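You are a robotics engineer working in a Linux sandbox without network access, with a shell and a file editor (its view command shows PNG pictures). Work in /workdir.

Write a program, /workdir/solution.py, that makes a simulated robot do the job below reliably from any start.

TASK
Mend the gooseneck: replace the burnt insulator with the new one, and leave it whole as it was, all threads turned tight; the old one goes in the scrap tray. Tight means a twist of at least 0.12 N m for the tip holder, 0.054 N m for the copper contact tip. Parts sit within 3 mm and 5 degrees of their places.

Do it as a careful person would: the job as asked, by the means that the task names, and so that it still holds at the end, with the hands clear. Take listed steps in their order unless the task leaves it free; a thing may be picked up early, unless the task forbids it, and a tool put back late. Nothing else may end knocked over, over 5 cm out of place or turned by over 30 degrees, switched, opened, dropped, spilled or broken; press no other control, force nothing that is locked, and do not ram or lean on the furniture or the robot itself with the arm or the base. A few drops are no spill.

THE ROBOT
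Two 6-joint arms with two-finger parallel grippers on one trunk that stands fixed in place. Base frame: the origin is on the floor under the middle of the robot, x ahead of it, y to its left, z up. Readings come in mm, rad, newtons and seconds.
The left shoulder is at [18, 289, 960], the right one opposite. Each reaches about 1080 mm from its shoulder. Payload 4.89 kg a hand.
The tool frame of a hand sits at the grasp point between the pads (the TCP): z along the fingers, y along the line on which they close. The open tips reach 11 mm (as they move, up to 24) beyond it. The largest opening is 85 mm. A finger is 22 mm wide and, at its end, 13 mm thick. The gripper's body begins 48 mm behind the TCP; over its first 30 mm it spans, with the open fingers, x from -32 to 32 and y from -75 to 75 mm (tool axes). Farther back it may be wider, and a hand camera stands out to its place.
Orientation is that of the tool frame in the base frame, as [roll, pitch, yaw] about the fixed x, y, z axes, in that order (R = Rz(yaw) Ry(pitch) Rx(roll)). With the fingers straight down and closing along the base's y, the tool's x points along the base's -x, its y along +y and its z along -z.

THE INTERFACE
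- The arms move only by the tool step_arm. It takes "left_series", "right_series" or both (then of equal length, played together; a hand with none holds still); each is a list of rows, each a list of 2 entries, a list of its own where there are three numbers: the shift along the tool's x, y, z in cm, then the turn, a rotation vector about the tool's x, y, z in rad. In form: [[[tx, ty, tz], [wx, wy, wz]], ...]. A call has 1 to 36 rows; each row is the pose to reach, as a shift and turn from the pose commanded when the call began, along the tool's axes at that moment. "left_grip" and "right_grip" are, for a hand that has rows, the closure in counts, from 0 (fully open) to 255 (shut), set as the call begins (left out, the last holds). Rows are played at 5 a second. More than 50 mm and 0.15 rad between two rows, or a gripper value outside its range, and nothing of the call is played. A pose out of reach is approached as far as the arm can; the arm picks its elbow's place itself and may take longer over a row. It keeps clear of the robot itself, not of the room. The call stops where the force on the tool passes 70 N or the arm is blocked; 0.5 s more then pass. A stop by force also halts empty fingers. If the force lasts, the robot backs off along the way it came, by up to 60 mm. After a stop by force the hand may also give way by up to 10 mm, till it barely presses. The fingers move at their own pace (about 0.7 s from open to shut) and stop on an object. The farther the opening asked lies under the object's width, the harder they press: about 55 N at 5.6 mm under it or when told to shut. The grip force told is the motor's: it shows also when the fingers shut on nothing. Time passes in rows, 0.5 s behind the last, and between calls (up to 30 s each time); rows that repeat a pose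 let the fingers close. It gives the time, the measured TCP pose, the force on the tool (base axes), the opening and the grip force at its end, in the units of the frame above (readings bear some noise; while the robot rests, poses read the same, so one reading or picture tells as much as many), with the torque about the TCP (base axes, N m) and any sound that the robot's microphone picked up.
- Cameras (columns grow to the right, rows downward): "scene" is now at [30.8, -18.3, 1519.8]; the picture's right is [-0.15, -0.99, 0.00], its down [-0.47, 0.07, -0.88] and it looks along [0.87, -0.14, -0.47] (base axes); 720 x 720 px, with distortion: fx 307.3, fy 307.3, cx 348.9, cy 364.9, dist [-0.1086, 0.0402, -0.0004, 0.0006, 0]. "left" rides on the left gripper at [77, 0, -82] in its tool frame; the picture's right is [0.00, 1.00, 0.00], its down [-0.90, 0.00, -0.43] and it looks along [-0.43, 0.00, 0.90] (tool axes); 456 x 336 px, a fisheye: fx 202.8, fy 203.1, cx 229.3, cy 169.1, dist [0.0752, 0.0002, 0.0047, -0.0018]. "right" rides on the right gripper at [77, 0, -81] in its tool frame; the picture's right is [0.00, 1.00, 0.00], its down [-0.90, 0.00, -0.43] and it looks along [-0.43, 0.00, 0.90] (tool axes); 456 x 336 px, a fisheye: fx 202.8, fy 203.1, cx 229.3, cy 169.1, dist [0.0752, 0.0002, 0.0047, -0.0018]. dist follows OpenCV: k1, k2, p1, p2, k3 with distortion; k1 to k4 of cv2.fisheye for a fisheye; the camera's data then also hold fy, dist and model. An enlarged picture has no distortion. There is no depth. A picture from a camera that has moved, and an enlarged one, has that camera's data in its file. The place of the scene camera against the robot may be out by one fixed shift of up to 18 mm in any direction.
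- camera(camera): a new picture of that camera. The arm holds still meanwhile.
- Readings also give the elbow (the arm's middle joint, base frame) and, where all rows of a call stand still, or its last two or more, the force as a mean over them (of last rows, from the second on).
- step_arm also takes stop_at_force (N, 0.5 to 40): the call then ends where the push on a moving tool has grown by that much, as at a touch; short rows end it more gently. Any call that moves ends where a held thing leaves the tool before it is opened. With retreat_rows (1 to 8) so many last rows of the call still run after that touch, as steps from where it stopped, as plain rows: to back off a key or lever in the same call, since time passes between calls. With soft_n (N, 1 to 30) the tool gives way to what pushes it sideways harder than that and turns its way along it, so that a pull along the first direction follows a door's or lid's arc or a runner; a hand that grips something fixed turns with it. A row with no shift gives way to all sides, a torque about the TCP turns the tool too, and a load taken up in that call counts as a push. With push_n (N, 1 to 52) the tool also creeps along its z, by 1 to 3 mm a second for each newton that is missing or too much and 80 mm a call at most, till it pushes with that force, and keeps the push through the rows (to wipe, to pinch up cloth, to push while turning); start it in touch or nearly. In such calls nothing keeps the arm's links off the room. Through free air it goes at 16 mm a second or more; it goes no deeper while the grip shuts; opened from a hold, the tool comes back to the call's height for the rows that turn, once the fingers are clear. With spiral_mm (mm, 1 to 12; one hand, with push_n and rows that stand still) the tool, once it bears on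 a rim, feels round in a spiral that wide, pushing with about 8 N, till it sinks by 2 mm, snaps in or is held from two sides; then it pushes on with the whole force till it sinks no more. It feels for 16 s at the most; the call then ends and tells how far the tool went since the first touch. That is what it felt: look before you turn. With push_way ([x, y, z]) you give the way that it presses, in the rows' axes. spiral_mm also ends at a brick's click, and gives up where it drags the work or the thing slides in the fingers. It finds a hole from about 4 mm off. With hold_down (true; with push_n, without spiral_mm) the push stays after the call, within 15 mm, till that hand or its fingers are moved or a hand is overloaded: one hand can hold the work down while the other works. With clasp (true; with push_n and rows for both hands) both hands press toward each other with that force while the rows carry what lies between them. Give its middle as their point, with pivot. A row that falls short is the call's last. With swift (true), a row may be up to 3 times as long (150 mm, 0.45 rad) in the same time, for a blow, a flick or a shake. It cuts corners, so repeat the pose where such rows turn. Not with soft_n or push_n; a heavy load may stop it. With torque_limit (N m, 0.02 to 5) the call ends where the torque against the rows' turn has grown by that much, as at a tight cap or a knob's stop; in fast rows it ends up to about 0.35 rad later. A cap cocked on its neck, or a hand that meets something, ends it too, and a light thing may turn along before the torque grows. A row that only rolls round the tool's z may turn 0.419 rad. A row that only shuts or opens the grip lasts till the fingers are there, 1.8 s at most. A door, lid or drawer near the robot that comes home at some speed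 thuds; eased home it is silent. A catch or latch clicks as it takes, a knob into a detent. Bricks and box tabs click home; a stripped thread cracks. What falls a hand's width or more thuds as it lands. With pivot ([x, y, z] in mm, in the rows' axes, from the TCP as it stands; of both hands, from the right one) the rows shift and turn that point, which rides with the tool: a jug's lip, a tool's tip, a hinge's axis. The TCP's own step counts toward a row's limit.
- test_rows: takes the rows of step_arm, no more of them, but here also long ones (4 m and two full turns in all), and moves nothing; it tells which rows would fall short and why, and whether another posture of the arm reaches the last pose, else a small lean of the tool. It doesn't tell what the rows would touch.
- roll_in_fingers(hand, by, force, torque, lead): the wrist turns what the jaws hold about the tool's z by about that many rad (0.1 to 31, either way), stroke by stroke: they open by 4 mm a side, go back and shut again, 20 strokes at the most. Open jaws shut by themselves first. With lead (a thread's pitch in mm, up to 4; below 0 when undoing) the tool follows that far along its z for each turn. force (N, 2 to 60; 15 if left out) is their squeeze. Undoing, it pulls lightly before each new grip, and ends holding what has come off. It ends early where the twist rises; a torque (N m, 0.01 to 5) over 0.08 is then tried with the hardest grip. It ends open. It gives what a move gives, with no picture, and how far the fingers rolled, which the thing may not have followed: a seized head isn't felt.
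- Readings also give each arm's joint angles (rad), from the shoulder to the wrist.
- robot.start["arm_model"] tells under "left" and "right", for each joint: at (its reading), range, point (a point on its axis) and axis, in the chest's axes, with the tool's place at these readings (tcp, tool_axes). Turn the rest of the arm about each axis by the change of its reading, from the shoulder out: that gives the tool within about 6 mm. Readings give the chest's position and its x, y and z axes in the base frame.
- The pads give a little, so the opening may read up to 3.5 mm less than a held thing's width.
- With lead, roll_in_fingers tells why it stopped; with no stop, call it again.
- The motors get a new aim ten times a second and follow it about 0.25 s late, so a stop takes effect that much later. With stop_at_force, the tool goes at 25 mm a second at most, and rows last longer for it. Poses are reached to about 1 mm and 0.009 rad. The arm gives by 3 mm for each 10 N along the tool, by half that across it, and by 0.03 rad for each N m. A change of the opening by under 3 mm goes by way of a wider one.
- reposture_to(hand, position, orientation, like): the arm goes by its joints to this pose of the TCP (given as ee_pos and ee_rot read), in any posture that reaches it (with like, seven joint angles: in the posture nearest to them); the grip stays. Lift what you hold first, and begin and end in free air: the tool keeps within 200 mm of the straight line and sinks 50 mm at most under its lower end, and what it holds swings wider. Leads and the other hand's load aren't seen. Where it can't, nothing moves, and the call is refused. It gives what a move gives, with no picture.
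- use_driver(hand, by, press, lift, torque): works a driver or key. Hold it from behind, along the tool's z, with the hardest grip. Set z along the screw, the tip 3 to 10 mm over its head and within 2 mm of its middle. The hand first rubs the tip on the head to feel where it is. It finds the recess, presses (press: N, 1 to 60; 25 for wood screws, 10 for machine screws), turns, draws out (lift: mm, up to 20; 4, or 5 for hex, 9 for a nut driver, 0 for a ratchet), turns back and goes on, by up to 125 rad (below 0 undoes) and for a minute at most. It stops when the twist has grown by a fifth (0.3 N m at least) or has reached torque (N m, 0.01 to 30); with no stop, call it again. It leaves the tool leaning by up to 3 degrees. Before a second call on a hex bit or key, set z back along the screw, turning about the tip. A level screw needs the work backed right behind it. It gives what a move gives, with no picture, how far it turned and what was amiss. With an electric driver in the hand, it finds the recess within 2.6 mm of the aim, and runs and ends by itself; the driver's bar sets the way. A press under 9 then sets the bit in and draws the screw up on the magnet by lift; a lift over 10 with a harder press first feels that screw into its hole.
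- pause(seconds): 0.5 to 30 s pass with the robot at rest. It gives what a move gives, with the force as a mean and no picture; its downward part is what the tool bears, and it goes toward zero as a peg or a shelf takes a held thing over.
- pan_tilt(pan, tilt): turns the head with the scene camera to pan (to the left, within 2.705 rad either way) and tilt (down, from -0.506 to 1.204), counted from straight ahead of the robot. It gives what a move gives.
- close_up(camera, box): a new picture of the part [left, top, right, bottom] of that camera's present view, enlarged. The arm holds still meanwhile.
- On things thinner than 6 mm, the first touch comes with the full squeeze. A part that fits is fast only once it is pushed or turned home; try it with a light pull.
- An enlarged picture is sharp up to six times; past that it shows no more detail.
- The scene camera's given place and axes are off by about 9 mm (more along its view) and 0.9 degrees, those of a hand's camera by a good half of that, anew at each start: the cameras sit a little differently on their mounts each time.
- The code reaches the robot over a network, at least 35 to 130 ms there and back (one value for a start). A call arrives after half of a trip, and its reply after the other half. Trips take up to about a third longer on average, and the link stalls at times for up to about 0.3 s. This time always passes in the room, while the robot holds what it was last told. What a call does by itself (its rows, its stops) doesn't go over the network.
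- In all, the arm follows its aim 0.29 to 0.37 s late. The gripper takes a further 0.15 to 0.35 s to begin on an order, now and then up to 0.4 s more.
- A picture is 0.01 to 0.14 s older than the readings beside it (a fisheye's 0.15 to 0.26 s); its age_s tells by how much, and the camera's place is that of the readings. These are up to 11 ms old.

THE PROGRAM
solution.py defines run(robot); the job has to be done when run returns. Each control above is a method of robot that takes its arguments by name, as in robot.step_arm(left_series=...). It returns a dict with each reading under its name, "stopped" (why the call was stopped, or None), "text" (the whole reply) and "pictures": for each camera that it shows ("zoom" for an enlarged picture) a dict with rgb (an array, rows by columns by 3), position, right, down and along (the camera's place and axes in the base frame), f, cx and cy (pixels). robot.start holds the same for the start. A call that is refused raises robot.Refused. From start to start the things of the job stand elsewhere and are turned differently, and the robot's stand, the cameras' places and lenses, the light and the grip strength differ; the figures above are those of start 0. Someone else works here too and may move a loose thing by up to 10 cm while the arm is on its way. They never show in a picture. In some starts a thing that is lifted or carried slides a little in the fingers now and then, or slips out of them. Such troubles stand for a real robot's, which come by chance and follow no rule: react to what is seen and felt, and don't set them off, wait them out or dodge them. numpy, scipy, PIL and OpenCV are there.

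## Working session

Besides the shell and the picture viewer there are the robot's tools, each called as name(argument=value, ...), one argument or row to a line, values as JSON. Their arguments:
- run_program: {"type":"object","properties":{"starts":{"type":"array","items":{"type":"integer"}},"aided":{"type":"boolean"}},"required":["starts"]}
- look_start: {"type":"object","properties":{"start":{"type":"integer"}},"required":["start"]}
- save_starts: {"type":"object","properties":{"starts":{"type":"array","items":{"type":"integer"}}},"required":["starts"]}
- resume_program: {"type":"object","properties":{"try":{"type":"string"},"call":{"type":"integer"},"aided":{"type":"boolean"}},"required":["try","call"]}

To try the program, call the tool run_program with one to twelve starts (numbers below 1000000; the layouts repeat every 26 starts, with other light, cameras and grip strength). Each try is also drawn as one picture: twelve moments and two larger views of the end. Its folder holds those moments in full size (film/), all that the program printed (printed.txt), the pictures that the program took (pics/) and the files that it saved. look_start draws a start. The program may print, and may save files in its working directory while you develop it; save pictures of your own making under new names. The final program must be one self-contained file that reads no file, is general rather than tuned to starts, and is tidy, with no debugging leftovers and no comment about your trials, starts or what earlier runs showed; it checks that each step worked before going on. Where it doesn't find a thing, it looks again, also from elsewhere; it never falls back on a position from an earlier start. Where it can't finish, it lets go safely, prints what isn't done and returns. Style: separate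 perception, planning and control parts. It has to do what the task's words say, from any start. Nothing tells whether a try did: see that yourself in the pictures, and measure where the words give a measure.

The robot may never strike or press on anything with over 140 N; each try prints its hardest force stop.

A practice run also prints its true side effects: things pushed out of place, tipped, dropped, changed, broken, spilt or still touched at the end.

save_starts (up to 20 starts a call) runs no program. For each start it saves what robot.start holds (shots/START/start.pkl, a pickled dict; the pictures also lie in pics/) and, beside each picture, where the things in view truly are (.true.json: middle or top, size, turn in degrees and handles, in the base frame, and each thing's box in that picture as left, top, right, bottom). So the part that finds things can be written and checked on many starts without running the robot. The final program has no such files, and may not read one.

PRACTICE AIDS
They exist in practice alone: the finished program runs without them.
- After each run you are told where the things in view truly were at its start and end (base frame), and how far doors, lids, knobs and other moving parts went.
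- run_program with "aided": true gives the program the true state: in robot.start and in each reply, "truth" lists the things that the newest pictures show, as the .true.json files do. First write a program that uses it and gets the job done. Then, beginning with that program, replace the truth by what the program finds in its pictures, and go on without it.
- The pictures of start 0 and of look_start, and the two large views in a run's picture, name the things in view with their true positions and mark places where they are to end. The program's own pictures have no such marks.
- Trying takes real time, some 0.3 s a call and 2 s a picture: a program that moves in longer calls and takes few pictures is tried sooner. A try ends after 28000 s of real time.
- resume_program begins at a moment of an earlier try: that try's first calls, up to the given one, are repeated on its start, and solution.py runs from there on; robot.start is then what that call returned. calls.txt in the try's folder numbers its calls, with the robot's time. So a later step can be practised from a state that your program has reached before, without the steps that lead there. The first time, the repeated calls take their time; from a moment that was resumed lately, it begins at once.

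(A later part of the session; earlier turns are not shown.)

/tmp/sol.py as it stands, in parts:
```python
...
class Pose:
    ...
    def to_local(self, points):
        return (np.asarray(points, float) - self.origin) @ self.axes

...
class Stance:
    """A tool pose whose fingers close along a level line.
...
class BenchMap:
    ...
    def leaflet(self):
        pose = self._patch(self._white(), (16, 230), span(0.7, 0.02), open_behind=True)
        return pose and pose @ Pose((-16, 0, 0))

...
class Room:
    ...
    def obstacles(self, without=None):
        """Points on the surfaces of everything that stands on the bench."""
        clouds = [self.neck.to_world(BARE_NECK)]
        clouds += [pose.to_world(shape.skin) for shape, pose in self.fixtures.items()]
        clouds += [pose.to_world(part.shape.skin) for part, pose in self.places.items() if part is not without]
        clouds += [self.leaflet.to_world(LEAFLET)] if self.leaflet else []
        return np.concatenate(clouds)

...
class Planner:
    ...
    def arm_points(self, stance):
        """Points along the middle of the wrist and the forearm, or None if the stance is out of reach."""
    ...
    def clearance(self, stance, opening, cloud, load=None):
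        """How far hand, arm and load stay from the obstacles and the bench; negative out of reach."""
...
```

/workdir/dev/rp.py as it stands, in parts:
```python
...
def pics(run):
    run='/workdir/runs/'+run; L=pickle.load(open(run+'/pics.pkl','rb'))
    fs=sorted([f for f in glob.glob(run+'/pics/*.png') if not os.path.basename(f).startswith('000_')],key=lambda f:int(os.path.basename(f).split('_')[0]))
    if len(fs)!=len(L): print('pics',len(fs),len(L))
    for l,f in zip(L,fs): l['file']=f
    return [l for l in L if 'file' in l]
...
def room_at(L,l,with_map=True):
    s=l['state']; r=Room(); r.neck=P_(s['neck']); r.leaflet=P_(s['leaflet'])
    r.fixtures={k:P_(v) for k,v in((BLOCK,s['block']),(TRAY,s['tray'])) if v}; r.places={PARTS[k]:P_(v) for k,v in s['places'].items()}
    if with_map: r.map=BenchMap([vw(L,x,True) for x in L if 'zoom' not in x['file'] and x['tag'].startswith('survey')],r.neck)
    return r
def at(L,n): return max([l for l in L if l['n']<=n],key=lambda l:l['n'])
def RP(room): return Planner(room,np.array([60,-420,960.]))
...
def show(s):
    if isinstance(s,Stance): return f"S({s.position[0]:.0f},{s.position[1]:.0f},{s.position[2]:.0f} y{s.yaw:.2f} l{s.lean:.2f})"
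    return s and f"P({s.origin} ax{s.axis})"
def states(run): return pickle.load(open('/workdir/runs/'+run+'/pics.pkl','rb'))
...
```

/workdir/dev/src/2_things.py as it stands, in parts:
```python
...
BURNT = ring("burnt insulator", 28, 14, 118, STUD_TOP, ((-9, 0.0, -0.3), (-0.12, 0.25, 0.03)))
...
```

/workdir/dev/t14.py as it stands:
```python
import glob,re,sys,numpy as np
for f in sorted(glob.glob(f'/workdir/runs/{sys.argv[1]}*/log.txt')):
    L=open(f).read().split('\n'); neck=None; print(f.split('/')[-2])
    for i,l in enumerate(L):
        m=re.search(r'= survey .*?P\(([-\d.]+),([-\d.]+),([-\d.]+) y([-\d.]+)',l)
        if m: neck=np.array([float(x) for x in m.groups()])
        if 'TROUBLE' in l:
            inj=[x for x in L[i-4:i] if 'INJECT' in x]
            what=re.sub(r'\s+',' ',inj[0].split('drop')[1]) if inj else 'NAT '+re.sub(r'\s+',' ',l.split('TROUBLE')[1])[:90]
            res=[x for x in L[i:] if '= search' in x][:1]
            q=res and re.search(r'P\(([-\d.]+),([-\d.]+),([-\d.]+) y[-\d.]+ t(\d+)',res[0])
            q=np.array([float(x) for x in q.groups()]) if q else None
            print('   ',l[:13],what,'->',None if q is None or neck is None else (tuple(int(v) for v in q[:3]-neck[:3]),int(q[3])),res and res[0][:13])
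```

```bash
cd /workdir/dev; python t14.py 037 2>&1 | cut -c1-200 | head -120; cat dg.sh; cat rp.py | head -80
```

```text
037_start412
    [ 135  307.1]  contact tip P(-102.7,-135.0,133.7 y0.49 t0) -> ((-72, -120, 6), 89) [ 149  333.0]
    [ 333  687.1]  green ring P(-36.7,48.6,167.4 y-1.56 t0) -> ((-37, 48, 0), 0) [ 361  735.2]
    [ 626 1159.3]  contact tip P(-36.0,-204.6,74.2 y-1.79 t33) -> ((-34, -222, 5), 90) [ 640 1187.9]
    [ 672 1263.6]  contact tip P(-72.6,-178.1,76.0 y-0.54 t1) -> ((-107, -189, 6), 93) [ 687 1294.7]
    [ 752 1443.4]  contact tip P(-16.3,36.5,206.9 y2.00 t0) -> ((13, -13, 15), 94) [ 853 1730.0]
    [ 853 1730.0] NAT  the fingers cannot get at it | fetch right contact tip method S(871.4,-91.6,868.5 y1.58 l -> ((13, -13, 15), 94) [ 951 2028.5]
    [ 951 2028.5] NAT  the fingers cannot get at it | fetch right contact tip method S(872.0,-91.9,868.6 y1.58 l -> ((13, -13, 15), 95) [1050 2330.8]
    [1050 2330.8] NAT  the fingers cannot get at it | fetch right contact tip method S(872.0,-91.9,868.6 y1.58 l -> ((13, -13, 15), 94) [1151 2622.1]
    [1151 2622.1] NAT  the fingers cannot get at it | fetch right contact tip method S(871.8,-91.8,868.6 y1.58 l -> ((13, -13, 15), 94) [1249 2906.7]
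    [1249 2906.7] NAT  the fingers cannot get at it | fetch right contact tip method S(872.0,-92.3,868.6 y1.58 l -> ((12, -12, 15), 93) [1266 2967.5]
    [1266 2967.5] NAT  the fingers cannot get at it | fetch right contact tip method S(873.8,-86.2,882.2 y1.57 l -> ((13, -13, 15), 94) [1373 3270.1]
    [1373 3270.1] NAT  the fingers cannot get at it | fetch right contact tip method S(871.6,-92.5,868.6 y1.58 l -> ((13, -13, 15), 95) [1390 3327.9]
    [1390 3327.9] NAT  the fingers cannot get at it | fetch right contact tip method S(873.8,-86.1,882.2 y1.57 l -> ((12, -12, 15), 92) [1497 3639.1]
    [1497 3639.1] NAT  the fingers cannot get at it | fetch right contact tip method S(876.5,-82.6,870.6 y1.84 l -> None []
037_start413
    [ 132  295.3]  contact tip P(-1.8,54.8,196.1 y0.48 t0) -> ((-29, 73, 6), 93) [ 149  328.9]
    [ 211  473.3]  tip holder P(-7.3,55.1,168.6 y-2.80 t0) -> ((-13, 55, 0), 0) [ 228  506.1]
    [ 263  587.7]  green ring P(-19.6,142.5,60.3 y-1.38 t0) -> ((-22, 144, 0), 0) [ 277  609.2]
    [ 407  835.6]  tip holder P(-99.9,59.0,45.3 y1.89 t0) -> ((-103, 59, 0), 0) [ 421  860.3]
    [ 614 1184.7] NAT  it slipped out of the fingers | move S(749.7,-35.5,810.6 y0.95 l-1.12) 20 S(459.9,-420.0, -> ((-145, 46, 6), 90) [ 629 1216.9]
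    [ 693 1344.3] NAT  it does not slide down | fit contact tip S(840.2,-90.3,968.7 y3.04 l-0.02) open 12.3 47.2 -> ((-105, 36, 6), 91) [ 714 1385.5]
    [ 700 1361.1]  contact tip P(-89.5,43.6,88.6 y0.47 t1) -> ((-105, 36, 6), 91) [ 714 1385.5]
    [ 731 1434.1]  contact tip P(-64.2,-131.6,51.3 y-1.48 t93) -> ((-91, -149, 6), 92) [ 745 1458.4]
    [ 793 1562.7]  contact tip P(-19.3,44.4,209.3 y1.72 t0) -> ((-21, 29, 6), 90) [ 819 1613.7]
    [ 832 1660.3] NAT  the fingers did not close on it | take_hold L(contact tip P(13.4,-0.0,44.7 y1.91 t141) sq -> ((-9, 28, 7), 94) [ 849 1695.0]
    [ 863 1746.0] NAT  it slipped out of the fingers | move S(793.1,-40.9,807.6 y2.29 l-1.05) 8 S(793.4,-41.5,77 -> ((13, 33, 7), 94) [ 881 1782.2]
037_start414
    [ 131  292.4]  contact tip P(-89.8,-35.6,88.0 y0.46 t0) -> ((-81, -52, 5), 89) [ 145  319.5]
    [ 296  616.3]  new insulator P(-82.5,-193.5,52.4 y0.00 t0) -> ((-82, -187, 0), 0) [ 310  638.7]
    [ 562 1031.5]  gas diffuser P(-36.7,89.8,128.8 y-1.47 t0) -> ((-34, 86, 0), 0) [ 588 1074.0]
    [ 608 1116.1]  gas diffuser P(-8.0,15.0,202.9 y-0.89 t0) -> ((-186, 285, 0), 0) [ 706 1338.3]
    [ 724 1381.8]  gas diffuser P(-61.6,137.8,156.1 y0.65 t0) -> ((-47, 104, 0), 0) [ 739 1404.9]
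    [ 810 1557.9]  contact tip P(-80.7,-121.7,40.2 y1.01 t0) -> ((-79, -116, 0), 0) [ 824 1582.6]
037_start415
    [ 207  450.6]  tip holder P(-55.2,66.8,118.0 y1.90 t0) -> ((-56, 66, 0), 0) [ 222  481.1]
    [ 339  723.0]  green ring P(-17.9,69.5,165.3 y-1.54 t0) -> ((-18, 66, 0), 0) [ 367  770.3]
    [ 426  870.8]  steel sleeve P(-67.1,36.1,103.3 y-1.54 t0) -> ((-65, 36, 0), 0) [ 451  911.7]
    [ 690 1301.5]  contact tip P(-78.9,55.6,143.8 y0.92 t0) -> ((-80, 64, 5), 91) [ 715 1352.5]
    [ 736 1414.3]  contact tip P(-63.7,-184.1,80.7 y-0.19 t29) -> ((-68, -180, 6), 94) [ 750 1439.0]
    [ 770 1493.4]  contact tip P(-62.3,-200.0,67.2 y1.37 t84) -> ((-71, -172, 7), 94) [ 784 1518.6]
    [ 805 1582.1]  contact tip P(-74.5,119.3,66.1 y-1.23 t90) -> ((-62, 123, 7), 93) [ 820 1609.0]
037_start416
    [  84  201.8]  gas nozzle P(-17.4,174.0,184.3 y-1.47 t0) -> ((-61, 218, 12), 90) [  98  233.0]
    [ 218  490.0]  tip holder P(-59.1,47.9,152.8 y1.81 t0) -> ((-61, 51, 0), 0) [ 232  513.5]
    [ 245  556.9]  steel sleeve P(-41.7,0.6,172.6 y-1.50 t0) -> ((245, -41, 23), 89) [ 392  901.8]
    [ 480 1068.0]  green ring P(-62.1,86.0,118.5 y-1.48 t0) -> ((-60, 85, 0), 0) [ 506 1110.5]
    [ 526 1150.3]  green ring P(-63.3,88.9,136.9 y-0.90 t0) -> ((-59, 84, 0), 0) [ 552 1193.4]
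    [ 579 1247.2] NAT  the fingers cannot get at it | fetch right steel sleeve method S(889.5,-140.3,939.8 y0.17 -> ((246, -41, 22), 90) [ 595 1285.5]
    [ 595 1285.5] NAT  the fingers cannot get at it | fetch right steel sleeve method S(1076.4,-193.1,837.0 y-2. -> ((246, -41, 23), 89) [ 614 1341.2]
    [ 614 1341.2] NAT  the fingers cannot get at it | fetch right steel sleeve method S(1075.8,-196.0,837.0 y-2. -> ((245, -41, 23), 90) [ 633 1397.0]
    [ 633 1397.0] NAT  the fingers cannot get at it | fetch right steel sleeve method S(1076.2,-193.1,837.0 y-2. -> ((246, -39, 23), 91) [ 670 1497.5]
    [ 670 1497.5] NAT  the fingers cannot get at it | fetch right steel sleeve method S(1075.9,-193.5,837.0 y-2. -> ((246, -40, 22), 90) [ 689 1553.4]
    [ 689 1553.4] NAT  the fingers cannot get at it | fetch right steel sleeve method S(1076.1,-195.9,837.0 y-2. -> ((246, -41, 23), 91) [ 708 1609.4]
    [ 708 1609.4] NAT  the fingers cannot get at it | fetch right steel sleeve method S(1076.3,-193.1,837.0 y-2. -> ((243, -40, 23), 89) [ 727 1664.3]
    [ 727 1664.3] NAT  the fingers cannot get at it | fetch right steel sleeve method S(1076.2,-193.5,837.0 y-2. -> ((246, -40, 22), 90) [ 746 1719.3]
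    [ 746 1719.3] NAT  the fingers cannot get at it | fetch right steel sleeve method S(1075.3,-193.3,837.0 y-2. -> ((246, -40, 23), 90) [ 765 1774.5]
    [ 765 1774.5] NAT  the fingers cannot get at it | fetch right steel sleeve method S(1076.2,-195.9,837.0 y-2. -> ((243, -40, 24), 90) [ 784 1829.0]
    [ 784 1829.0] NAT  the fingers cannot get at it | fetch right steel sleeve method S(1076.2,-193.2,837.0 y-2. -> ((245, -41, 23), 90) [ 803 1883.0]
    [ 803 1883.0] NAT  the fingers cannot get at it | fetch right steel sleeve method S(1076.2,-193.4,837.0 y-2. -> None []
037_start417
    [  89  221.8]  gas nozzle P(-37.9,210.1,120.7 y-1.36 t0) -> ((-41, 213, 0), 0) [ 103  252.2]
    [ 296  645.4]  burnt insulator P(11.1,124.7,118.0 y-1.49 t0) -> ((11, 122, 0), 0) [ 310  668.1]
    [ 330  713.9]  new insulator P(-20.7,55.4,176.5 y0.62 t0) -> ((-28, 56, 0), 0) [ 357  761.5]
    [ 407  859.0]  green ring P(20.2,164.2,63.7 y-1.39 t0) -> ((14, 152, -1), 0) [ 421  881.5]
    [ 436  915.9]  green ring P(-9.0,94.9,130.4 y-0.89 t0) -> ((-9, 93, 0), 0) [ 464  962.9]
    [ 541 1097.6]  steel sleeve P(-87.4,120.9,68.1 y-1.40 t0) -> ((-86, 118, 0), 0) [ 555 1119.3]
    [ 784 1491.0]  contact tip P(-74.3,54.8,150.7 y1.07 t0) -> ((-76, 57, 6), 92) [ 809 1542.2]
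037_start418
    [  83  203.7]  gas nozzle P(5.1,139.6,247.1 y-1.56 t0) -> ((130, -78, 12), 90) [ 127  374.3]
    [ 172  491.2]  contact tip P(-17.5,54.4,176.3 y0.46 t0) -> ((-16, 49, 5), 89) [ 189  524.8]
    [ 204  572.2]  gas diffuser P(-12.7,33.9,205.2 y-1.53 t0) -> ((-85, -69, 0), 0) [ 242  654.0]
    [ 308  789.8]  steel sleeve P(-55.2,66.1,130.6 y-1.50 t0) -> ((-98, 64, 0), 0) [ 322  812.0]
    [ 338  851.5]  green ring P(-87.5,115.0,142.9 y-1.40 t0) -> ((-70, 80, 9), 90) [ 353  876.4]
    [ 447 1055.8]  tip holder P(-80.9,121.3,62.7 y1.51 t0) -> ((-87, 123, 0), 0) [ 461 1080.7]
    [ 567 1268.7]  steel sleeve P(-99.0,270.3,46.9 y0.22 t0) -> ((-99, 269, 1), 0) [ 581 1296.3]
    [ 587 1320.5] NAT  it is not where it was | see right steel sleeve 10 S(690.4,228.5,811.3 y0.65 l0.00) open  -> ((-117, 351, 2), 10) [ 602 1348.5]
    [ 637 1413.6] NAT  the hand met something on its way down | descend S(724.1,200.4,765.1 y0.60 l0.00) S(726.2 -> ((-66, 241, 1), 0) [ 651 1442.1]
    [ 891 1824.0] NAT  the fingers did not close on it | take_hold L(contact tip P(9.4,0.0,19.5 y0.08 t55) sq=Fa -> ((-5, 45, 7), 93) [ 910 1862.6]
    [1001 2074.1] NAT  it does not slide down | fit contact tip S(788.5,-40.5,968.6 y3.11 l-0.02) open 14.3 41.3 -> ((-40, 106, 0), 0) [1036 2146.5]
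037_start419
    [ 161  341.4]  gas diffuser P(-40.4,107.8,100.3 y-1.44 t0) -> ((-40, 107, 0), 0) [ 177  368.5]
    [ 237  500.1]  steel sleeve P(-55.3,74.5,158.3 y-1.47 t0) -> ((-65, 89, 0), 0) [ 251  521.6]
    [ 264  558.0]  green ring P(-24.5,0.4,178.3 y-1.57 t0) -> None []
037_start420
    [  91  232.8]  gas nozzle P(-12.5,165.0,198.5 y-1.49 t0) -> ((-17, 175, 13), 90) [ 105  269.0]
    [ 229  539.9]  tip holder P(-88.0,71.8,56.4 y0.89 t0) -> ((-88, 72, 0), 0) [ 243  565.5]
    [ 326  731.5]  new insulator P(-1.0,55.8,78.4 y0.00 t0) -> ((-1, 56, 0), 0) [ 344  765.0]
    [ 751 1450.3]  gas nozzle P(-29.9,181.1,89.9 y1.24 t0) -> ((-35, 108, 11), 89) [ 768 1485.7]
    [ 785 1537.2] NAT  stopped in row 1 (right hand): the arm was blocked (forearm on something outside); the co -> ((30, 124, 0), 0) [ 799 1560.0]
    [ 821 1606.5] NAT  it slipped out of the fingers | move S(715.0,162.7,811.0 y0.57 l-0.07) 20 S(771.3,93.4,81 -> ((0, 160, 0), 0) [ 835 1631.2]
037_start421
    [  81  200.4]  gas nozzle P(4.4,80.7,246.8 y-1.57 t0) -> ((26, 90, 12), 90) [  95  232.2]
    [ 133  350.9]  contact tip P(-3.2,-221.1,88.0 y0.47 t0) -> ((-17, -230, 6), 91) [ 147  375.7]
    [ 203  509.9]  tip holder P(-15.3,84.2,143.3 y1.00 t0) -> ((-10, 11, 20), 118) [ 221  546.1]
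    [ 255  630.1] NAT  it slipped out of the fingers | move S(811.5,87.8,810.0 y0.45 l0.00) 20 S(810.6,87.6,808. -> ((-34, 223, 0), 0) [ 269  652.2]
    [ 309  732.8]  new insulator P(-61.0,-229.0,44.6 y0.00 t0) -> ((-78, -223, 0), 0) [ 323  755.7]
    [ 338  794.5]  new insulator P(-66.4,54.8,95.1 y0.10 t0) -> ((-64, 55, 0), 0) [ 364  836.5]
    [ 378  870.1]  new insulator P(-41.3,54.2,126.6 y0.54 t0) -> ((-41, 54, 0), 0) [ 405  917.4]
    [ 466 1033.9] NAT  it is not where it was | see right steel sleeve 10 S(775.1,40.0,810.0 y0.41 l0.00) open 3 -> ((6, 227, 0), 0) [ 479 1054.7]
    [ 494 1088.4]  steel sleeve P(-13.9,114.2,139.7 y-0.16 t0) -> ((-16, 111, 0), 0) [ 519 1129.7]
    [ 889 1761.9] NAT  it slipped out of the fingers | move S(861.7,-2.8,834.3 y-1.50 l0.35) 8 S(459.7,-419.9,11 -> ((19, 67, 12), 90) [ 907 1804.7]
    [ 923 1871.0] NAT  it slipped out of the fingers | move S(729.5,-10.2,839.4 y1.21 l-1.08) 20 S(459.7,-419.9, -> ((-124, 181, 12), 90) [ 938 1907.0]
    [1009 2073.9] NAT  it slipped out of the fingers | move S(839.3,208.3,859.4 y-0.10 l0.00) 20 S(459.7,-419.9, -> ((-66, 176, 0), 0) [1023 2096.6]
037_start422
    [  82  194.6]  gas nozzle P(0.6,3.5,227.6 y-1.57 t0) -> ((0, 0, 149), 0) [ 113  300.6]
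    [ 122  329.4]  gas nozzle P(0.1,5.3,228.7 y-1.57 t0) -> ((0, 0, 149), 0) [ 153  430.5]
    [ 165  462.4]  gas nozzle P(1.9,34.3,235.3 y-1.57 t0) -> ((26, 61, 11), 89) [ 182  497.0]
    [ 232  618.2]  contact tip P(-91.4,-110.6,149.6 y1.00 t0) -> ((-85, -96, 6), 93) [ 247  643.1]
    [ 338  820.6]  steel sleeve P(-86.0,0.3,153.2 y-1.50 t0) -> ((-96, 1, 0), 0) [ 352  841.5]
    [ 660 1331.6] NAT  it slipped out of the fingers | move S(865.3,-134.7,977.3 y0.11 l-0.00) 20 S(850.0,-96.2, -> ((-165, 81, 9), 89) [ 677 1358.6]
    [ 807 1599.1]  contact tip P(-11.2,24.1,204.3 y1.36 t0) -> ((-15, 22, 5), 87) [ 834 1651.0]
    [ 857 1717.9]  contact tip P(-83.9,-9.9,47.9 y-1.98 t64) -> ((-105, -17, 5), 88) [ 871 1741.6]
    [ 882 1778.2] NAT  it slipped out of the fingers | move S(761.6,-204.1,812.4 y-0.11 l0.35) 8 S(761.3,-204.2, -> ((-107, -23, 6), 90) [ 896 1801.8]
037_start423
    [  82  201.7]  gas nozzle P(5.0,105.0,252.3 y-1.56 t0) -> ((5, 74, 12), 90) [  96  233.0]
    [ 141  352.0]  contact tip P(-0.3,8.1,204.3 y0.48 t0) -> ((-61, 238, 6), 90) [ 203  515.6]
    [ 284  692.4]  steel sleeve P(-28.5,44.7,149.5 y-1.56 t0) -> ((-40, 43, 0), 0) [ 298  714.0]
    [ 334  793.4]  burnt insulator P(-88.7,115.0,94.6 y-1.54 t0) -> ((-95, 112, 0), 0) [ 348  816.0]
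    [ 426  964.3]  steel sleeve P(-27.4,51.7,159.7 y0.99 t0) -> ((-28, 52, 0), 0) [ 453 1010.6]
#!/bin/sh
# digest of a log: dg.sh run [from [to]] (call numbers)
awk -v a=${2:-0} -v b=${3:-99999} '{n=substr($0,2,4)+0} n>=a && n<=b' /workdir/runs/$1/log.txt | grep -vE '= best_fit|= twist|= stroke|> (park|fetch|draw_out|take_on_neck|free_hands|bring_over|slide_down)|force on the tool changed|sank and bears|comes_free' | sed -E 's/stopped in row [0-9]+ //; s/ age=0//; s/ -> None//; s/sq=True//; s/  +/ /g' | cut -c1-${W:-175}
from lib import *
PARTS={p.name:p for p in KEY.values()}
def pics(run):
    run='/workdir/runs/'+run; L=pickle.load(open(run+'/pics.pkl','rb'))
    fs=sorted([f for f in glob.glob(run+'/pics/*.png') if not os.path.basename(f).startswith('000_')],key=lambda f:int(os.path.basename(f).split('_')[0]))
    if len(fs)!=len(L): print('pics',len(fs),len(L))
    for l,f in zip(L,fs): l['file']=f
    return [l for l in L if 'file' in l]
P_=lambda t: t and Pose(*t)
_eyes={}
def vw(L,l,final=False):
    key=(id(L),l['side'])
    if key not in _eyes: _eyes[key]=eye_of(L,l['side'])
    e=_eyes[key]; e.error=(L[-1] if final else l)['state']['arms'][l['side']]['error']; return view(l,e)
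def room_at(L,l,with_map=True):
    s=l['state']; r=Room(); r.neck=P_(s['neck']); r.leaflet=P_(s['leaflet'])
    r.fixtures={k:P_(v) for k,v in((BLOCK,s['block']),(TRAY,s['tray'])) if v}; r.places={PARTS[k]:P_(v) for k,v in s['places'].items()}
    if with_map: r.map=BenchMap([vw(L,x,True) for x in L if 'zoom' not in x['file'] and x['tag'].startswith('survey')],r.neck)
    return r
def at(L,n): return max([l for l in L if l['n']<=n],key=lambda l:l['n'])
def RP(room): return Planner(room,np.array([60,-420,960.]))
def LP(room): return Planner(room,np.array([60,420,960.]))
def show(s):
    if isinstance(s,Stance): return f"S({s.position[0]:.0f},{s.position[1]:.0f},{s.position[2]:.0f} y{s.yaw:.2f} l{s.lean:.2f})"
    return s and f"P({s.origin} ax{s.axis})"
def states(run): return pickle.load(open('/workdir/runs/'+run+'/pics.pkl','rb'))
def fake_room(l):
    r=room_at(None,l,False); m=BenchMap.__new__(BenchMap); rows,cols=span(400,4.),span(600,4.)
    m.cells=(r.neck.origin+lattice(rows,cols,[0])).reshape(len(rows),len(cols),3); m.known=np.ones(m.cells.shape[:2],bool); m.inland=m.cells[...,0]-r.neck.origin[0]+200
    free=(m.inland>0)&~PLATE.covers(r.neck.to_local(m.cells),12)
    for s,p in r.fixtures.items(): free&=~s.covers(p.to_local(m.cells),6)
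    if r.leaflet: free&=r.leaflet.to_local(m.cells)[...,0]<-5
    m.elbow_room=cv2.distanceTransform(np.pad(np.uint8(free),1),cv2.DIST_L2,5)[1:-1,1:-1]*4; r.map=m; return r
```

```bash
cd /workdir/runs; grep -n -B12 -A6 "forearm" 037_start420/log.txt | cut -c1-260 | head -80; echo ------; grep -n -B14 -A6 "no clear way" 037_start423/log.txt | cut -c1-260 | head -60
```

```text
317-[ 768 1485.7]    best_fit 2 115 (P(754.5,18.3,750.7 y-0.86 t89) 0.77) err=[ 0.3  0.  -1.7] true=[783.0, -15.0, 753.0] tilt=90 age=0
318-[ 768 1485.7]  = weakest_side Turned P(754.5,18.3,750.7 y-0.86 t89) -> 0.696  
319-[ 768 1485.7]  = weakest_side Turned P(754.5,18.3,750.7 y-0.86 t89) -> 0.595  
320-[ 768 1485.7]  = _confirm right gas nozzle P(752.9,19.1,749.7 y-0.86 t85) -> (P(754.5,18.3,750.7 y-0.86 t89) 0.77)  cpu40
321-[ 768 1485.7] = search  -> None P(754.5,18.3,750.7 y-0.86 t89) err=[ 0.3  0.  -1.7] true=[783.0, -15.0, 753.0] tilt=90 age=0 cpu50
322-[ 768 1485.7] > fit gas nozzle
323-[ 768 1485.7]  > fetch right gas nozzle method
324-[ 768 1485.7]   > move_aside burnt insulator
325-[ 768 1485.7]    > pick_up right burnt insulator
326-[ 772 1520.7]     = see right burnt insulator 10 -> P(820.2,34.4,739.7 y-1.44 t0) fit=0.78 err=[-0.8  0.4 -0.3] true=[821.0, 34.0, 747.0] tilt=0 age=0 
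327-[ 775 1524.3]     = see right burnt insulator 10 -> P(820.1,34.4,739.7 y-1.44 t0) fit=0.80 err=[-0.9  0.4 -0.3] true=[821.0, 34.0, 747.0] tilt=0 age=0 
328-[ 783 1534.3]     = see right burnt insulator 4 -> P(820.1,34.4,739.7 y-1.44 t0) fit=0.87 err=[-0.9  0.4 -0.3] true=[821.0, 34.0, 747.0] tilt=0 age=0 
329:[ 785 1537.2]     stop: stopped in row 1 (right hand): the arm was blocked (forearm on something outside); the commanded pose is now the measured one at [814.3, 25.3, 774.2] F [-0.3, 0.2, -0.1]
330:[ 785 1537.2]     TROUBLE stopped in row 1 (right hand): the arm was blocked (forearm on something outside); the commanded pose is now the measured one | pick_up right burnt insulator S(814.3,25.3,774.2 y0.38 l0.10) open 46.3 0.0 F [-0.3, 0.2, -0.1]
331-[ 785 1537.2]   > free_hands 
332-[ 787 1540.7]   > search burnt insulator
333-[ 792 1547.5]      best_fit 1 19 (P(819.7,34.3,739.7 y0.00 t0) 0.736) err=[-1.3  0.3 -0.3] true=[821.0, 34.0, 747.0] tilt=0 age=0
334-[ 799 1560.0]      best_fit 2 107 (P(820.2,34.4,739.5 y-0.00 t0) 0.699) err=[-0.8  0.4 -0.5] true=[821.0, 34.0, 747.0] tilt=0 age=0
335-[ 799 1560.0]    = weakest_side Turned P(820.2,34.4,739.5 y-0.00 t0) -> 0.552  
336-[ 799 1560.0]    = weakest_side Turned P(820.2,34.4,739.5 y-0.00 t0) -> 0.612  
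------
394-[ 892 1819.6]    = twist  -> 0.076  
395-[ 898 1826.1]    = twist  -> 0.152  
396-[ 898 1826.1]   = tighten  -> True open=12.4 
397-[ 902 1830.1]  = see_on_neck contact tip -> True (P(839.0,-140.0,921.1 y-1.18 t0) 0.835) err=[-0.2 -0.  -1. ] true=[840.0, -140.0, 940.0] tilt=0 age=0 
398-[ 902 1830.1] > fit gas nozzle
399-[ 902 1830.1]  > fetch right gas nozzle method
400-[ 904 1837.0]   > pick_up left gas nozzle
401-[ 908 1844.7]    = see left gas nozzle 10 -> P(844.3,-65.4,751.6 y1.56 t89) fit=0.72 err=[-1.3 -0.4 -0.9] true=[846.0, -21.0, 753.0] tilt=90 age=0 
402-[ 913 1852.3]    = see left gas nozzle 4 -> P(845.0,-65.5,752.0 y1.55 t90) fit=0.79 err=[-0.9 -0.5 -0.7] true=[846.0, -21.0, 753.0] tilt=90 age=0 
403-[ 915 1855.5]    = take_hold L(gas nozzle P(-38.2,-0.0,30.5 y-0.00 t111) sq=False) -> None open=27.5 gf=42.5 at P(845.6,-19.5,767.4 y1.56 t160) 
404-[ 918 1859.3]    = check_hold  -> None L(gas nozzle P(-38.2,-0.0,30.5 y-0.00 t111) sq=False) open=27.5 err=[-0.2 -0.1 -0.4] true=[843.0, -24.0, 820.0] tilt=90 age=0 
405-[ 918 1859.3]   > park left
406-[ 918 1859.3]    > set_down left [847.8 -20.  739.5] 1.21
407-[ 924 1876.4]     = check_hold  -> None L(gas nozzle P(-40.6,-0.4,29.7 y-0.00 t110) sq=False) open=27.5 err=[ 0.6  0.7 -2.5] true=[846.0, -22.0, 829.0] tilt=6 age=0 
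408:[ 924 1876.4]     TROUBLE there is no clear way for the arm | route S(853.0,-6.2,833.3 y1.21 l-1.12) S(845.8,-23.9,833.3 y1.21 l0.35) 27.5 L(gas nozzle P(-40.6,-0.4,29.7 y-0.00 t110) sq=False) S(459.7,-420.0,1170.0 y0.00 l0.00) open 23.1 0.0 F [-0.7, 0.4, 
409-[ 924 1876.4] > free_hands 
410-[ 926 1895.5]  > park left
411-[ 926 1895.5]   > set_down left [847.8 -20.  739.5] -0.36
412-[ 930 1905.5]    = check_hold  -> None L(gas nozzle P(-40.6,-0.4,29.7 y-0.00 t110) sq=False) open=27.5 err=[ 1.5 -1.5  0.7] true=[845.0, -20.0, 797.0] tilt=90 age=0 
413-[ 933 1911.2]    stop: stopped in row 6 (left hand): the force on the tool changed by as much as was asked; the commanded pose now lies on the row's line, as far along as th at [842.2, -19.9, 767.6] F [-0.2, -0.8, 0.3]
414-[ 933 1911.2]    = touch_down S(843.9,-18.1,767.0 y-0.36 l0.35) 8.809 -> True dz=0.6 
```

```bash
cd /workdir/dev; cat > t30.py <<'E'
from rp import *
L=states('037_start420'); l=at(L,783); room=room_at(L,l,False); P=RP(room)
print(show(room.neck), {p.name:q.origin.round() for p,q in room.places.items()})
a=l['state']['arms']['right']['aim']; s=Stance(*a); print(show(s))
for s in (s, Stance(np.array([814.3,25.3,774.2]),0.38,0.10)):
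    pts=P.arm_points(s); cloud=room.obstacles(BURNT)
    print(pts.round()); print(cdist(cloud,pts).min(0).round(), P.clearance(s,46,cloud))
E
python t30.py; sed -n '780,787p' ../runs/037_start420/calls.txt | cut -c1-600; cat ../runs/037_start420/printed.txt | head -30
```

```text
P([789.62 -90.18 739.7 ] ax[0. 0. 1.]) {'burnt insulator': array([820.,  34., 740.]), 'green ring': array([790., -90., 872.]), 'steel sleeve': array([790., -90., 880.]), 'gas diffuser': array([790., -90., 906.]), 'contact tip': array([790., -90., 921.]), 'tip holder': array([790., -90., 896.]), 'new insulator': array([790., -90., 858.]), 'gas nozzle': array([755.,  18., 751.])}
S(813,35,750 y0.39 l0.07)
[[ 797.   28.  991.]
 [ 751.    9.  987.]
 [ 705.  -10.  984.]
 [ 730.  -72.  984.]
 [ 756. -134.  984.]
 [ 696. -158. 1010.]
 [ 636. -183. 1036.]
 [ 576. -208. 1063.]
 [ 516. -232. 1089.]]
[121. 108. 117.  65.  59. 125. 194. 264. 333.] -3.45735107866863
[[ 792.   16. 1015.]
 [ 746.   -2. 1010.]
 [ 699.  -21. 1005.]
 [ 724.  -83. 1005.]
 [ 749. -145. 1005.]
 [ 689. -169. 1031.]
 [ 629. -193. 1058.]
 [ 568. -217. 1084.]
 [ 508. -241. 1110.]]
[119. 109. 121.  79.  81. 146. 214. 283. 352.] 13.885122806247512
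780 1532.2 s step_arm
781 1533.2 s step_arm
782 1534.3 s pause
783 1534.4 s close_up
784 1535.7 s step_arm
785 1537.2 s step_arm
786 1538.8 s pause
787 1540.7 s step_arm
While trying to take off the gas nozzle: it slipped out of the fingers.
While trying to take off the tip holder: it slipped out of the fingers.
While trying to fit the new insulator: it slipped out of the fingers.
The tip holder took a twist of 0.33 N m; it needs 0.12 N m.
The contact tip took a twist of 0.20 N m; it needs 0.054 N m.
While trying to fit the gas nozzle: it slipped out of the fingers.
While trying to move the burnt insulator aside: stopped in row 1 (right hand): the arm was blocked (forearm on something outside); the commanded pose is now the measured one.
While trying to move the burnt insulator aside: it slipped out of the fingers.
Done: the neck is whole and tight, and the burnt insulator is in the scrap tray.
```

```bash
cd /workdir/dev; cat paths.py | head -60; cat rooms.py | head -30
```

```text
from park import *
def paths_of(r):
    P=Planner(r,SH['right']); out=[]; info=[]
    places=dict(r.places)
    for part in (NEW,*OVER_INSULATOR):
        g=P.grasp(part)
        if not g: info.append(f'{part.name}: no grasp'); r.places[part]=r.seat(part); continue
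        yaw=P.fitting_yaw(g.load)
        if yaw is None: info.append(f'{part.name}: no yaw'); r.places[part]=r.seat(part); continue
        goal=g.load.standing(r.gate(part),yaw); t=time.process_time()
        way=P.route(g.hover,goal,part.width,g.load); over=g.load.standing(r.mouth(part)+10*UP,yaw)
        way+=P.route(goal,over,part.width,g.load)
        pts=[g.load.middle(s) for s in (g.hover,*way)]; out.append(pts)
        info.append(f"{part.name[:12]:12s} reach={P.wrist_joints(goal) is not None} cpu{time.process_time()-t:.1f} "+' '.join(str(tuple(int(x) for x in p-r.neck.origin)) for p in pts))
        r.places[part]=r.seat(part)
    r.places=places
    return out,info
if __name__=='__main__':
    lays=[int(a) for a in sys.argv[1:]]; ims=[]
    for lay in lays:
        r=simulate(lay); ps,info=paths_of(r); ims.append(picture(r,ps)); print(lay,r.neck.origin.round()); print('   '+'\n   '.join(info))
    rows=[np.hstack(ims[k:k+3]) for k in range(0,len(ims),3)]; im=np.vstack(rows); Image.fromarray(im).resize((im.shape[1]*2//3,im.shape[0]*2//3)).save('/tmp/m.png')
from lib import *
_M=pickle.load(open('/workdir/dev/maps.pkl','rb'))
SH={'right':np.array([60,-420,960.]),'left':np.array([60,420,960.])}
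def room_of(key):
    o=_M[key]; room=Room(); room.set_neck(Pose(*o['neck']))
    room.map=BenchMap.__new__(BenchMap); room.map.__dict__.update(o['map'])
    room.leaflet=room.map.leaflet()
    for s,r in ((BLOCK,room.map.block()),(TRAY,room.map.tray())):
        if r: room.fixtures[s]=r
    return room
KEYS={}
for k in _M: KEYS.setdefault(int(k.split('start')[1])%26,k)
```

```bash
cd /workdir/dev; W=200 ./dg.sh 037_start416 340 395 | tail -20; cat data.py | head -40; cat > t31.py <<'E'
from rp import *
L=pics('037_start416'); ls=[l for l in L if 384<=l['n']<=392]
print([(l['n'],l['file'].split('/')[-1]) for l in ls]); room=room_at(L,ls[-1],False); print(show(room.leaflet), show(room.neck))
ims=[Image.open(l['file']).convert('RGB').resize((450,450)) for l in ls]
W=Image.new('RGB',(450*len(ims),450)); [W.paste(im,(450*k,0)) for k,im in enumerate(ims)]; W.save('/tmp/m.png')
print(room.leaflet.to_local(room.neck.origin+(245,-41,23)))
E
python t31.py
```

```text
[ 354 800.2] = weakest_side Turned P(926.5,-350.6,755.2 y-0.00 t65) -> 0. 
[ 354 800.2] = _confirm right steel sleeve P(915.6,-344.0,762.3 y-1.58 t94) -> (P(926.5,-350.6,755.2 y-0.00 t65) 0.) cpu10
[ 358 816.5] best_fit 1 9 (P(829.3,-192.3,749.0 y-0.00 t85) 0.482) err=[ 95.2 -286.3 739.7] true=[742.0, 94.0, 10.0] tilt=90 age=118
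[ 365 831.9] best_fit 2 7 (P(826.9,-175.7,748.1 y-0.19 t69) 0.181) err=[ 92.3 -270.9 741. ] true=[742.0, 94.0, 10.0] tilt=90 age=134
[ 365 831.9] = weakest_side Turned P(826.9,-175.7,748.1 y-0.19 t69) -> 0. 
[ 365 831.9] = weakest_side Turned P(826.9,-175.7,748.1 y-0.19 t69) -> 0.023 
[ 365 831.9] = _confirm right steel sleeve P(829.3,-192.3,749.0 y-0.00 t85) -> (P(826.9,-175.7,748.1 y-0.19 t69) 0.023) cpu11
[ 369 848.3] best_fit 1 6 (P(793.6,-210.6,739.7 y0.00 t0) 0.331) err=[ 51.6 -304.6 737.7] true=[742.0, 94.0, 10.0] tilt=90 age=150
[ 376 863.9] best_fit 2 138 (P(800.8,-209.0,744.7 y-2.85 t34) 0.271) err=[ 54.6 -304.3 741.4] true=[742.0, 94.0, 10.0] tilt=90 age=166
[ 376 863.9] = weakest_side Turned P(800.8,-209.0,744.7 y-2.85 t34) -> 0.124 
[ 376 863.9] = weakest_side Turned P(800.8,-209.0,744.7 y-2.85 t34) -> 0.185 
[ 376 863.9] = _confirm right steel sleeve P(793.6,-210.6,739.7 y0.00 t0) -> (P(800.8,-209.0,744.7 y-2.85 t34) 0.271) cpu6
[ 381 877.8] best_fit 1 26 (P(1134.9,-181.5,749.7 y-1.61 t90) 0.335) err=[ 393.3 -267.5 739.7] true=[742.0, 94.0, 10.0] tilt=90 age=180
[ 392 901.8] best_fit 2 138 (P(1136.3,-181.1,762.7 y1.58 t89) 0.488) err=[ 394.2 -267.1 752.8] true=[742.0, 94.0, 10.0] tilt=90 age=204
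[ 392 901.8] = weakest_side Turned P(1136.3,-181.1,762.7 y1.58 t89) -> 0.235 
[ 392 901.8] = weakest_side Turned P(1136.3,-181.1,762.7 y1.58 t89) -> 0.196 
[ 392 901.8] = _confirm right steel sleeve P(1134.9,-181.5,749.7 y-1.61 t90) -> (P(1136.3,-181.1,762.7 y1.58 t89) 0.432) cpu10
[ 392 901.8] = search P(1136.3,-181.1,762.7 y1.58 t89) err=[ 394.2 -267.1 752.8] true=[742.0, 94.0, 10.0] tilt=90 age=204 cpu137
[ 392 901.8] > strip steel sleeve
[ 392 901.8] > strip green ring
import glob, json, os, re, numpy as np
from PIL import Image, ImageDraw
def load_pic(f):
    d=json.load(open(f[:-4]+'.json')); d['rgb']=np.array(Image.open(f).convert('RGB'))
    for k in('position','right','down','along'): d[k]=np.array(d[k],float)
    return d
def shots(run):
    run=sorted(glob.glob(f'/workdir/runs/{run}'))[-1]
    log=json.load(open(run+'/log.json'))
    fs=sorted([f for f in glob.glob(run+'/pics/*.png') if not os.path.basename(f).startswith('000_')],key=lambda f:int(os.path.basename(f).split('_')[0]))
    assert len(fs)==len(log),(len(fs),len(log))
    for l,f in zip(log,fs): l['file']=f
    return log
def sheet(ims,labels,S=300,C=6,out='/tmp/m.png'):
    W=Image.new('RGB',(S*C,S*((len(ims)+C-1)//C)))
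    for i,(im,l) in enumerate(zip(ims,labels)):
        if isinstance(im,str): im=Image.open(im).convert('RGB')
        elif isinstance(im,np.ndarray): im=Image.fromarray(im)
        k=S/max(im.size); im=im.resize((int(im.width*k),int(im.height*k)),Image.LANCZOS)
        ImageDraw.Draw(im).text((3,3),l,fill=(255,255,0)); W.paste(im,(i%C*S,i//C*S))
    W.save(out)
[(386, '430_zoom.png'), (392, '437_zoom.png')]
P([1130.36 -191.95  739.7 ] ax[0. 0. 1.]) P([ 890.36 -139.95  739.7 ] ax[0. 0. 1.])
[ 5. 11. 23.]
```

View /tmp/m.png

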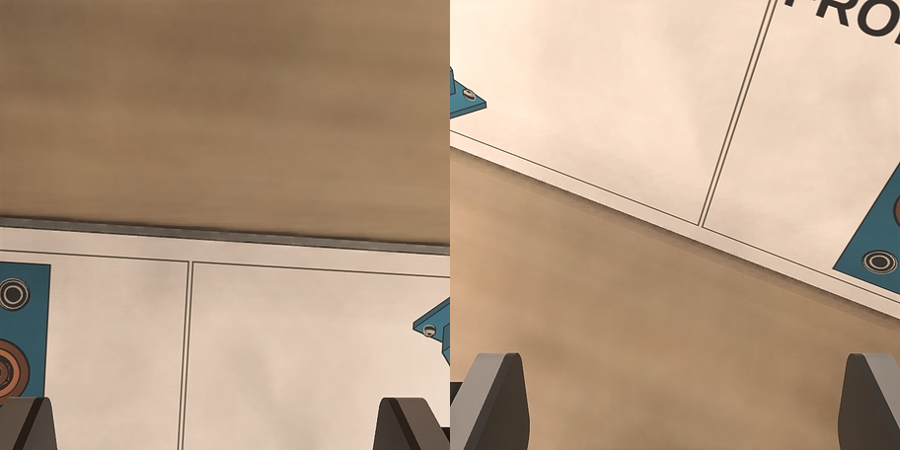

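```bash
cd /workdir/dev; cat park.py; cat lib.py | head -30; grep -h -B2 -A3 "INJECT drop green" ../runs/037_start419/log.txt | cut -c1-200
```

```text
from rooms import *
def simulate(lay):
    r=room_of(KEYS[lay]); P=Planner(r,SH['right']); L=Planner(r,SH['left'])
    w=r.map.white_spot(); r.places[NEW]=Pose(w.origin if w else r.neck.origin+(0,200,0))
    out={}
    for part in (*OVER_INSULATOR[::-1],BURNT):
        if part is TIP:
            r.places[TIP]=Pose(r.fixtures[BLOCK].to_world((22,0,5))); continue
        load=P.neck_grasp(part).load
        taker=P if part is not BURNT else min((P,L),key=lambda p:apart(r.fixtures[TRAY].origin,p.shoulder))
        spot,yaw=P.parking(load,taker); r.places[part]=Pose(spot)
    return r
def picture(r,paths=()):
    m=r.map; im=np.dstack([m.bright+m.red,m.bright,m.bright+m.blue]); im=np.uint8(np.clip(np.exp(im)*(170,150,120),0,255)); im[~m.known]=0
    im=cv2.resize(im,None,fx=4,fy=4,interpolation=cv2.INTER_LINEAR); px=lambda p:(int(p[1]-m.cells[0,0,1]),int(p[0]-m.cells[0,0,0]))
    for k,(p,q) in enumerate(r.places.items()):
        cv2.circle(im,px(q.origin),int(p.shape.radius),(255,0,255),2); cv2.putText(im,p.name.split()[-1][:3] if p not in(NEW,BURNT) else p.name[:3],px(q.origin+(30,-15,0)),0,0.6,(255,255,0),2)
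    for path in paths: cv2.polylines(im,[np.array([px(p) for p in path])],False,(0,255,0),1)
    return im[160:660,250:1100].copy()
if __name__=='__main__':
    lays=[int(a) for a in sys.argv[1:]]; ims=[]
    for lay in lays:
        r=simulate(lay); ims.append(picture(r)); print(lay,r.neck.origin.round(),{p.name.split()[-1][:3] if p not in(NEW,BURNT) else p.name[:3]:tuple(int(x) for x in (q.origin-r.neck.origin)[:2]) for p,q in r.places.items()})
    rows=[np.hstack(ims[k:k+3]) for k in range(0,len(ims),3)]; im=np.vstack(rows); Image.fromarray(im).resize((im.shape[1]*2//3,im.shape[0]*2//3)).save('/tmp/m.png')
import glob,sys,time,pickle,types
src=''.join(open(f).read() for f in sorted(glob.glob('/workdir/dev/src/*.py')))
open('/tmp/sol.py','w').write(src)
exec(compile(src,'/tmp/sol.py','exec'))
from data import *
np.set_printoptions(precision=2,suppress=True,linewidth=170)
def tool_of(p,rot): return Pose(p,Rotation.from_euler('xyz',rot).as_matrix())
def eye_of(L,side='right'):
    l=[l for l in L if l.get('side')==side and 'zoom' not in l['file']][0]
    return Eye(load_pic(l['file']),tool_of(l['p'],l['rot']))
def view(l,eye):
    pic=load_pic(l['file']); v=View(pic,eye,tool_of(l['p'],l['rot']),l['opening']); v.raw=pic['rgb']; return v
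def truth(l,name): return [t for t in l['truth'] if name in t['name']][0]
KEY={'nozzle':NOZZLE,'copper':TIP,'diffuser':DIFFUSER,'holder':HOLDER,'sleeve':SLEEVE,'green':SEAL,'burnt':BURNT,'new':NEW}
def draw(v,shape=None,pose=None,S=1,cloud=None):
    im=cv2.resize(np.uint8(getattr(v,'raw',v.rgb)),None,fx=S,fy=S,interpolation=cv2.INTER_CUBIC)
    if shape is not None:
        _,pix,nor=v.outline(shape,pose); d=np.linalg.norm(v.to_edges(pix,nor),axis=1)
        for p,e in zip(pix,d): cv2.circle(im,tuple(int(round(x)) for x in (p+.5)*S-.5),S,(0,255,0) if e<2 else (255,0,0),-1)
    if cloud is not None:
        for p in v.project(cloud): cv2.circle(im,tuple(int(round(x)) for x in np.clip((p+.5)*S-.5,-99,9999)),S,(255,0,255),-1)
    return im
RUNS=[r.split('/')[-1] for r in sorted(glob.glob('/workdir/runs/01[34]*'))]
[ 261  549.8]  > park right
[ 261  549.8]   > set_down right [ 765.7 -116.1  739.8] 0.231
[ 263  556.1]    INJECT drop green ring P(-24.5,0.4,178.3 y-1.57 t0)
[ 264  558.0]    SOUND heard: thud, thud
[ 264  558.0]    TROUBLE it slipped out of the fingers | move S(799.9,-140.1,918.0 y0.17 l0.00) 20 S(799.9,-140.1,918.0 y0.17 l0.00) open 23.0 0.0 F [0.7, 0.3, 0.4]
[ 264  558.0] > free_hands 
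```

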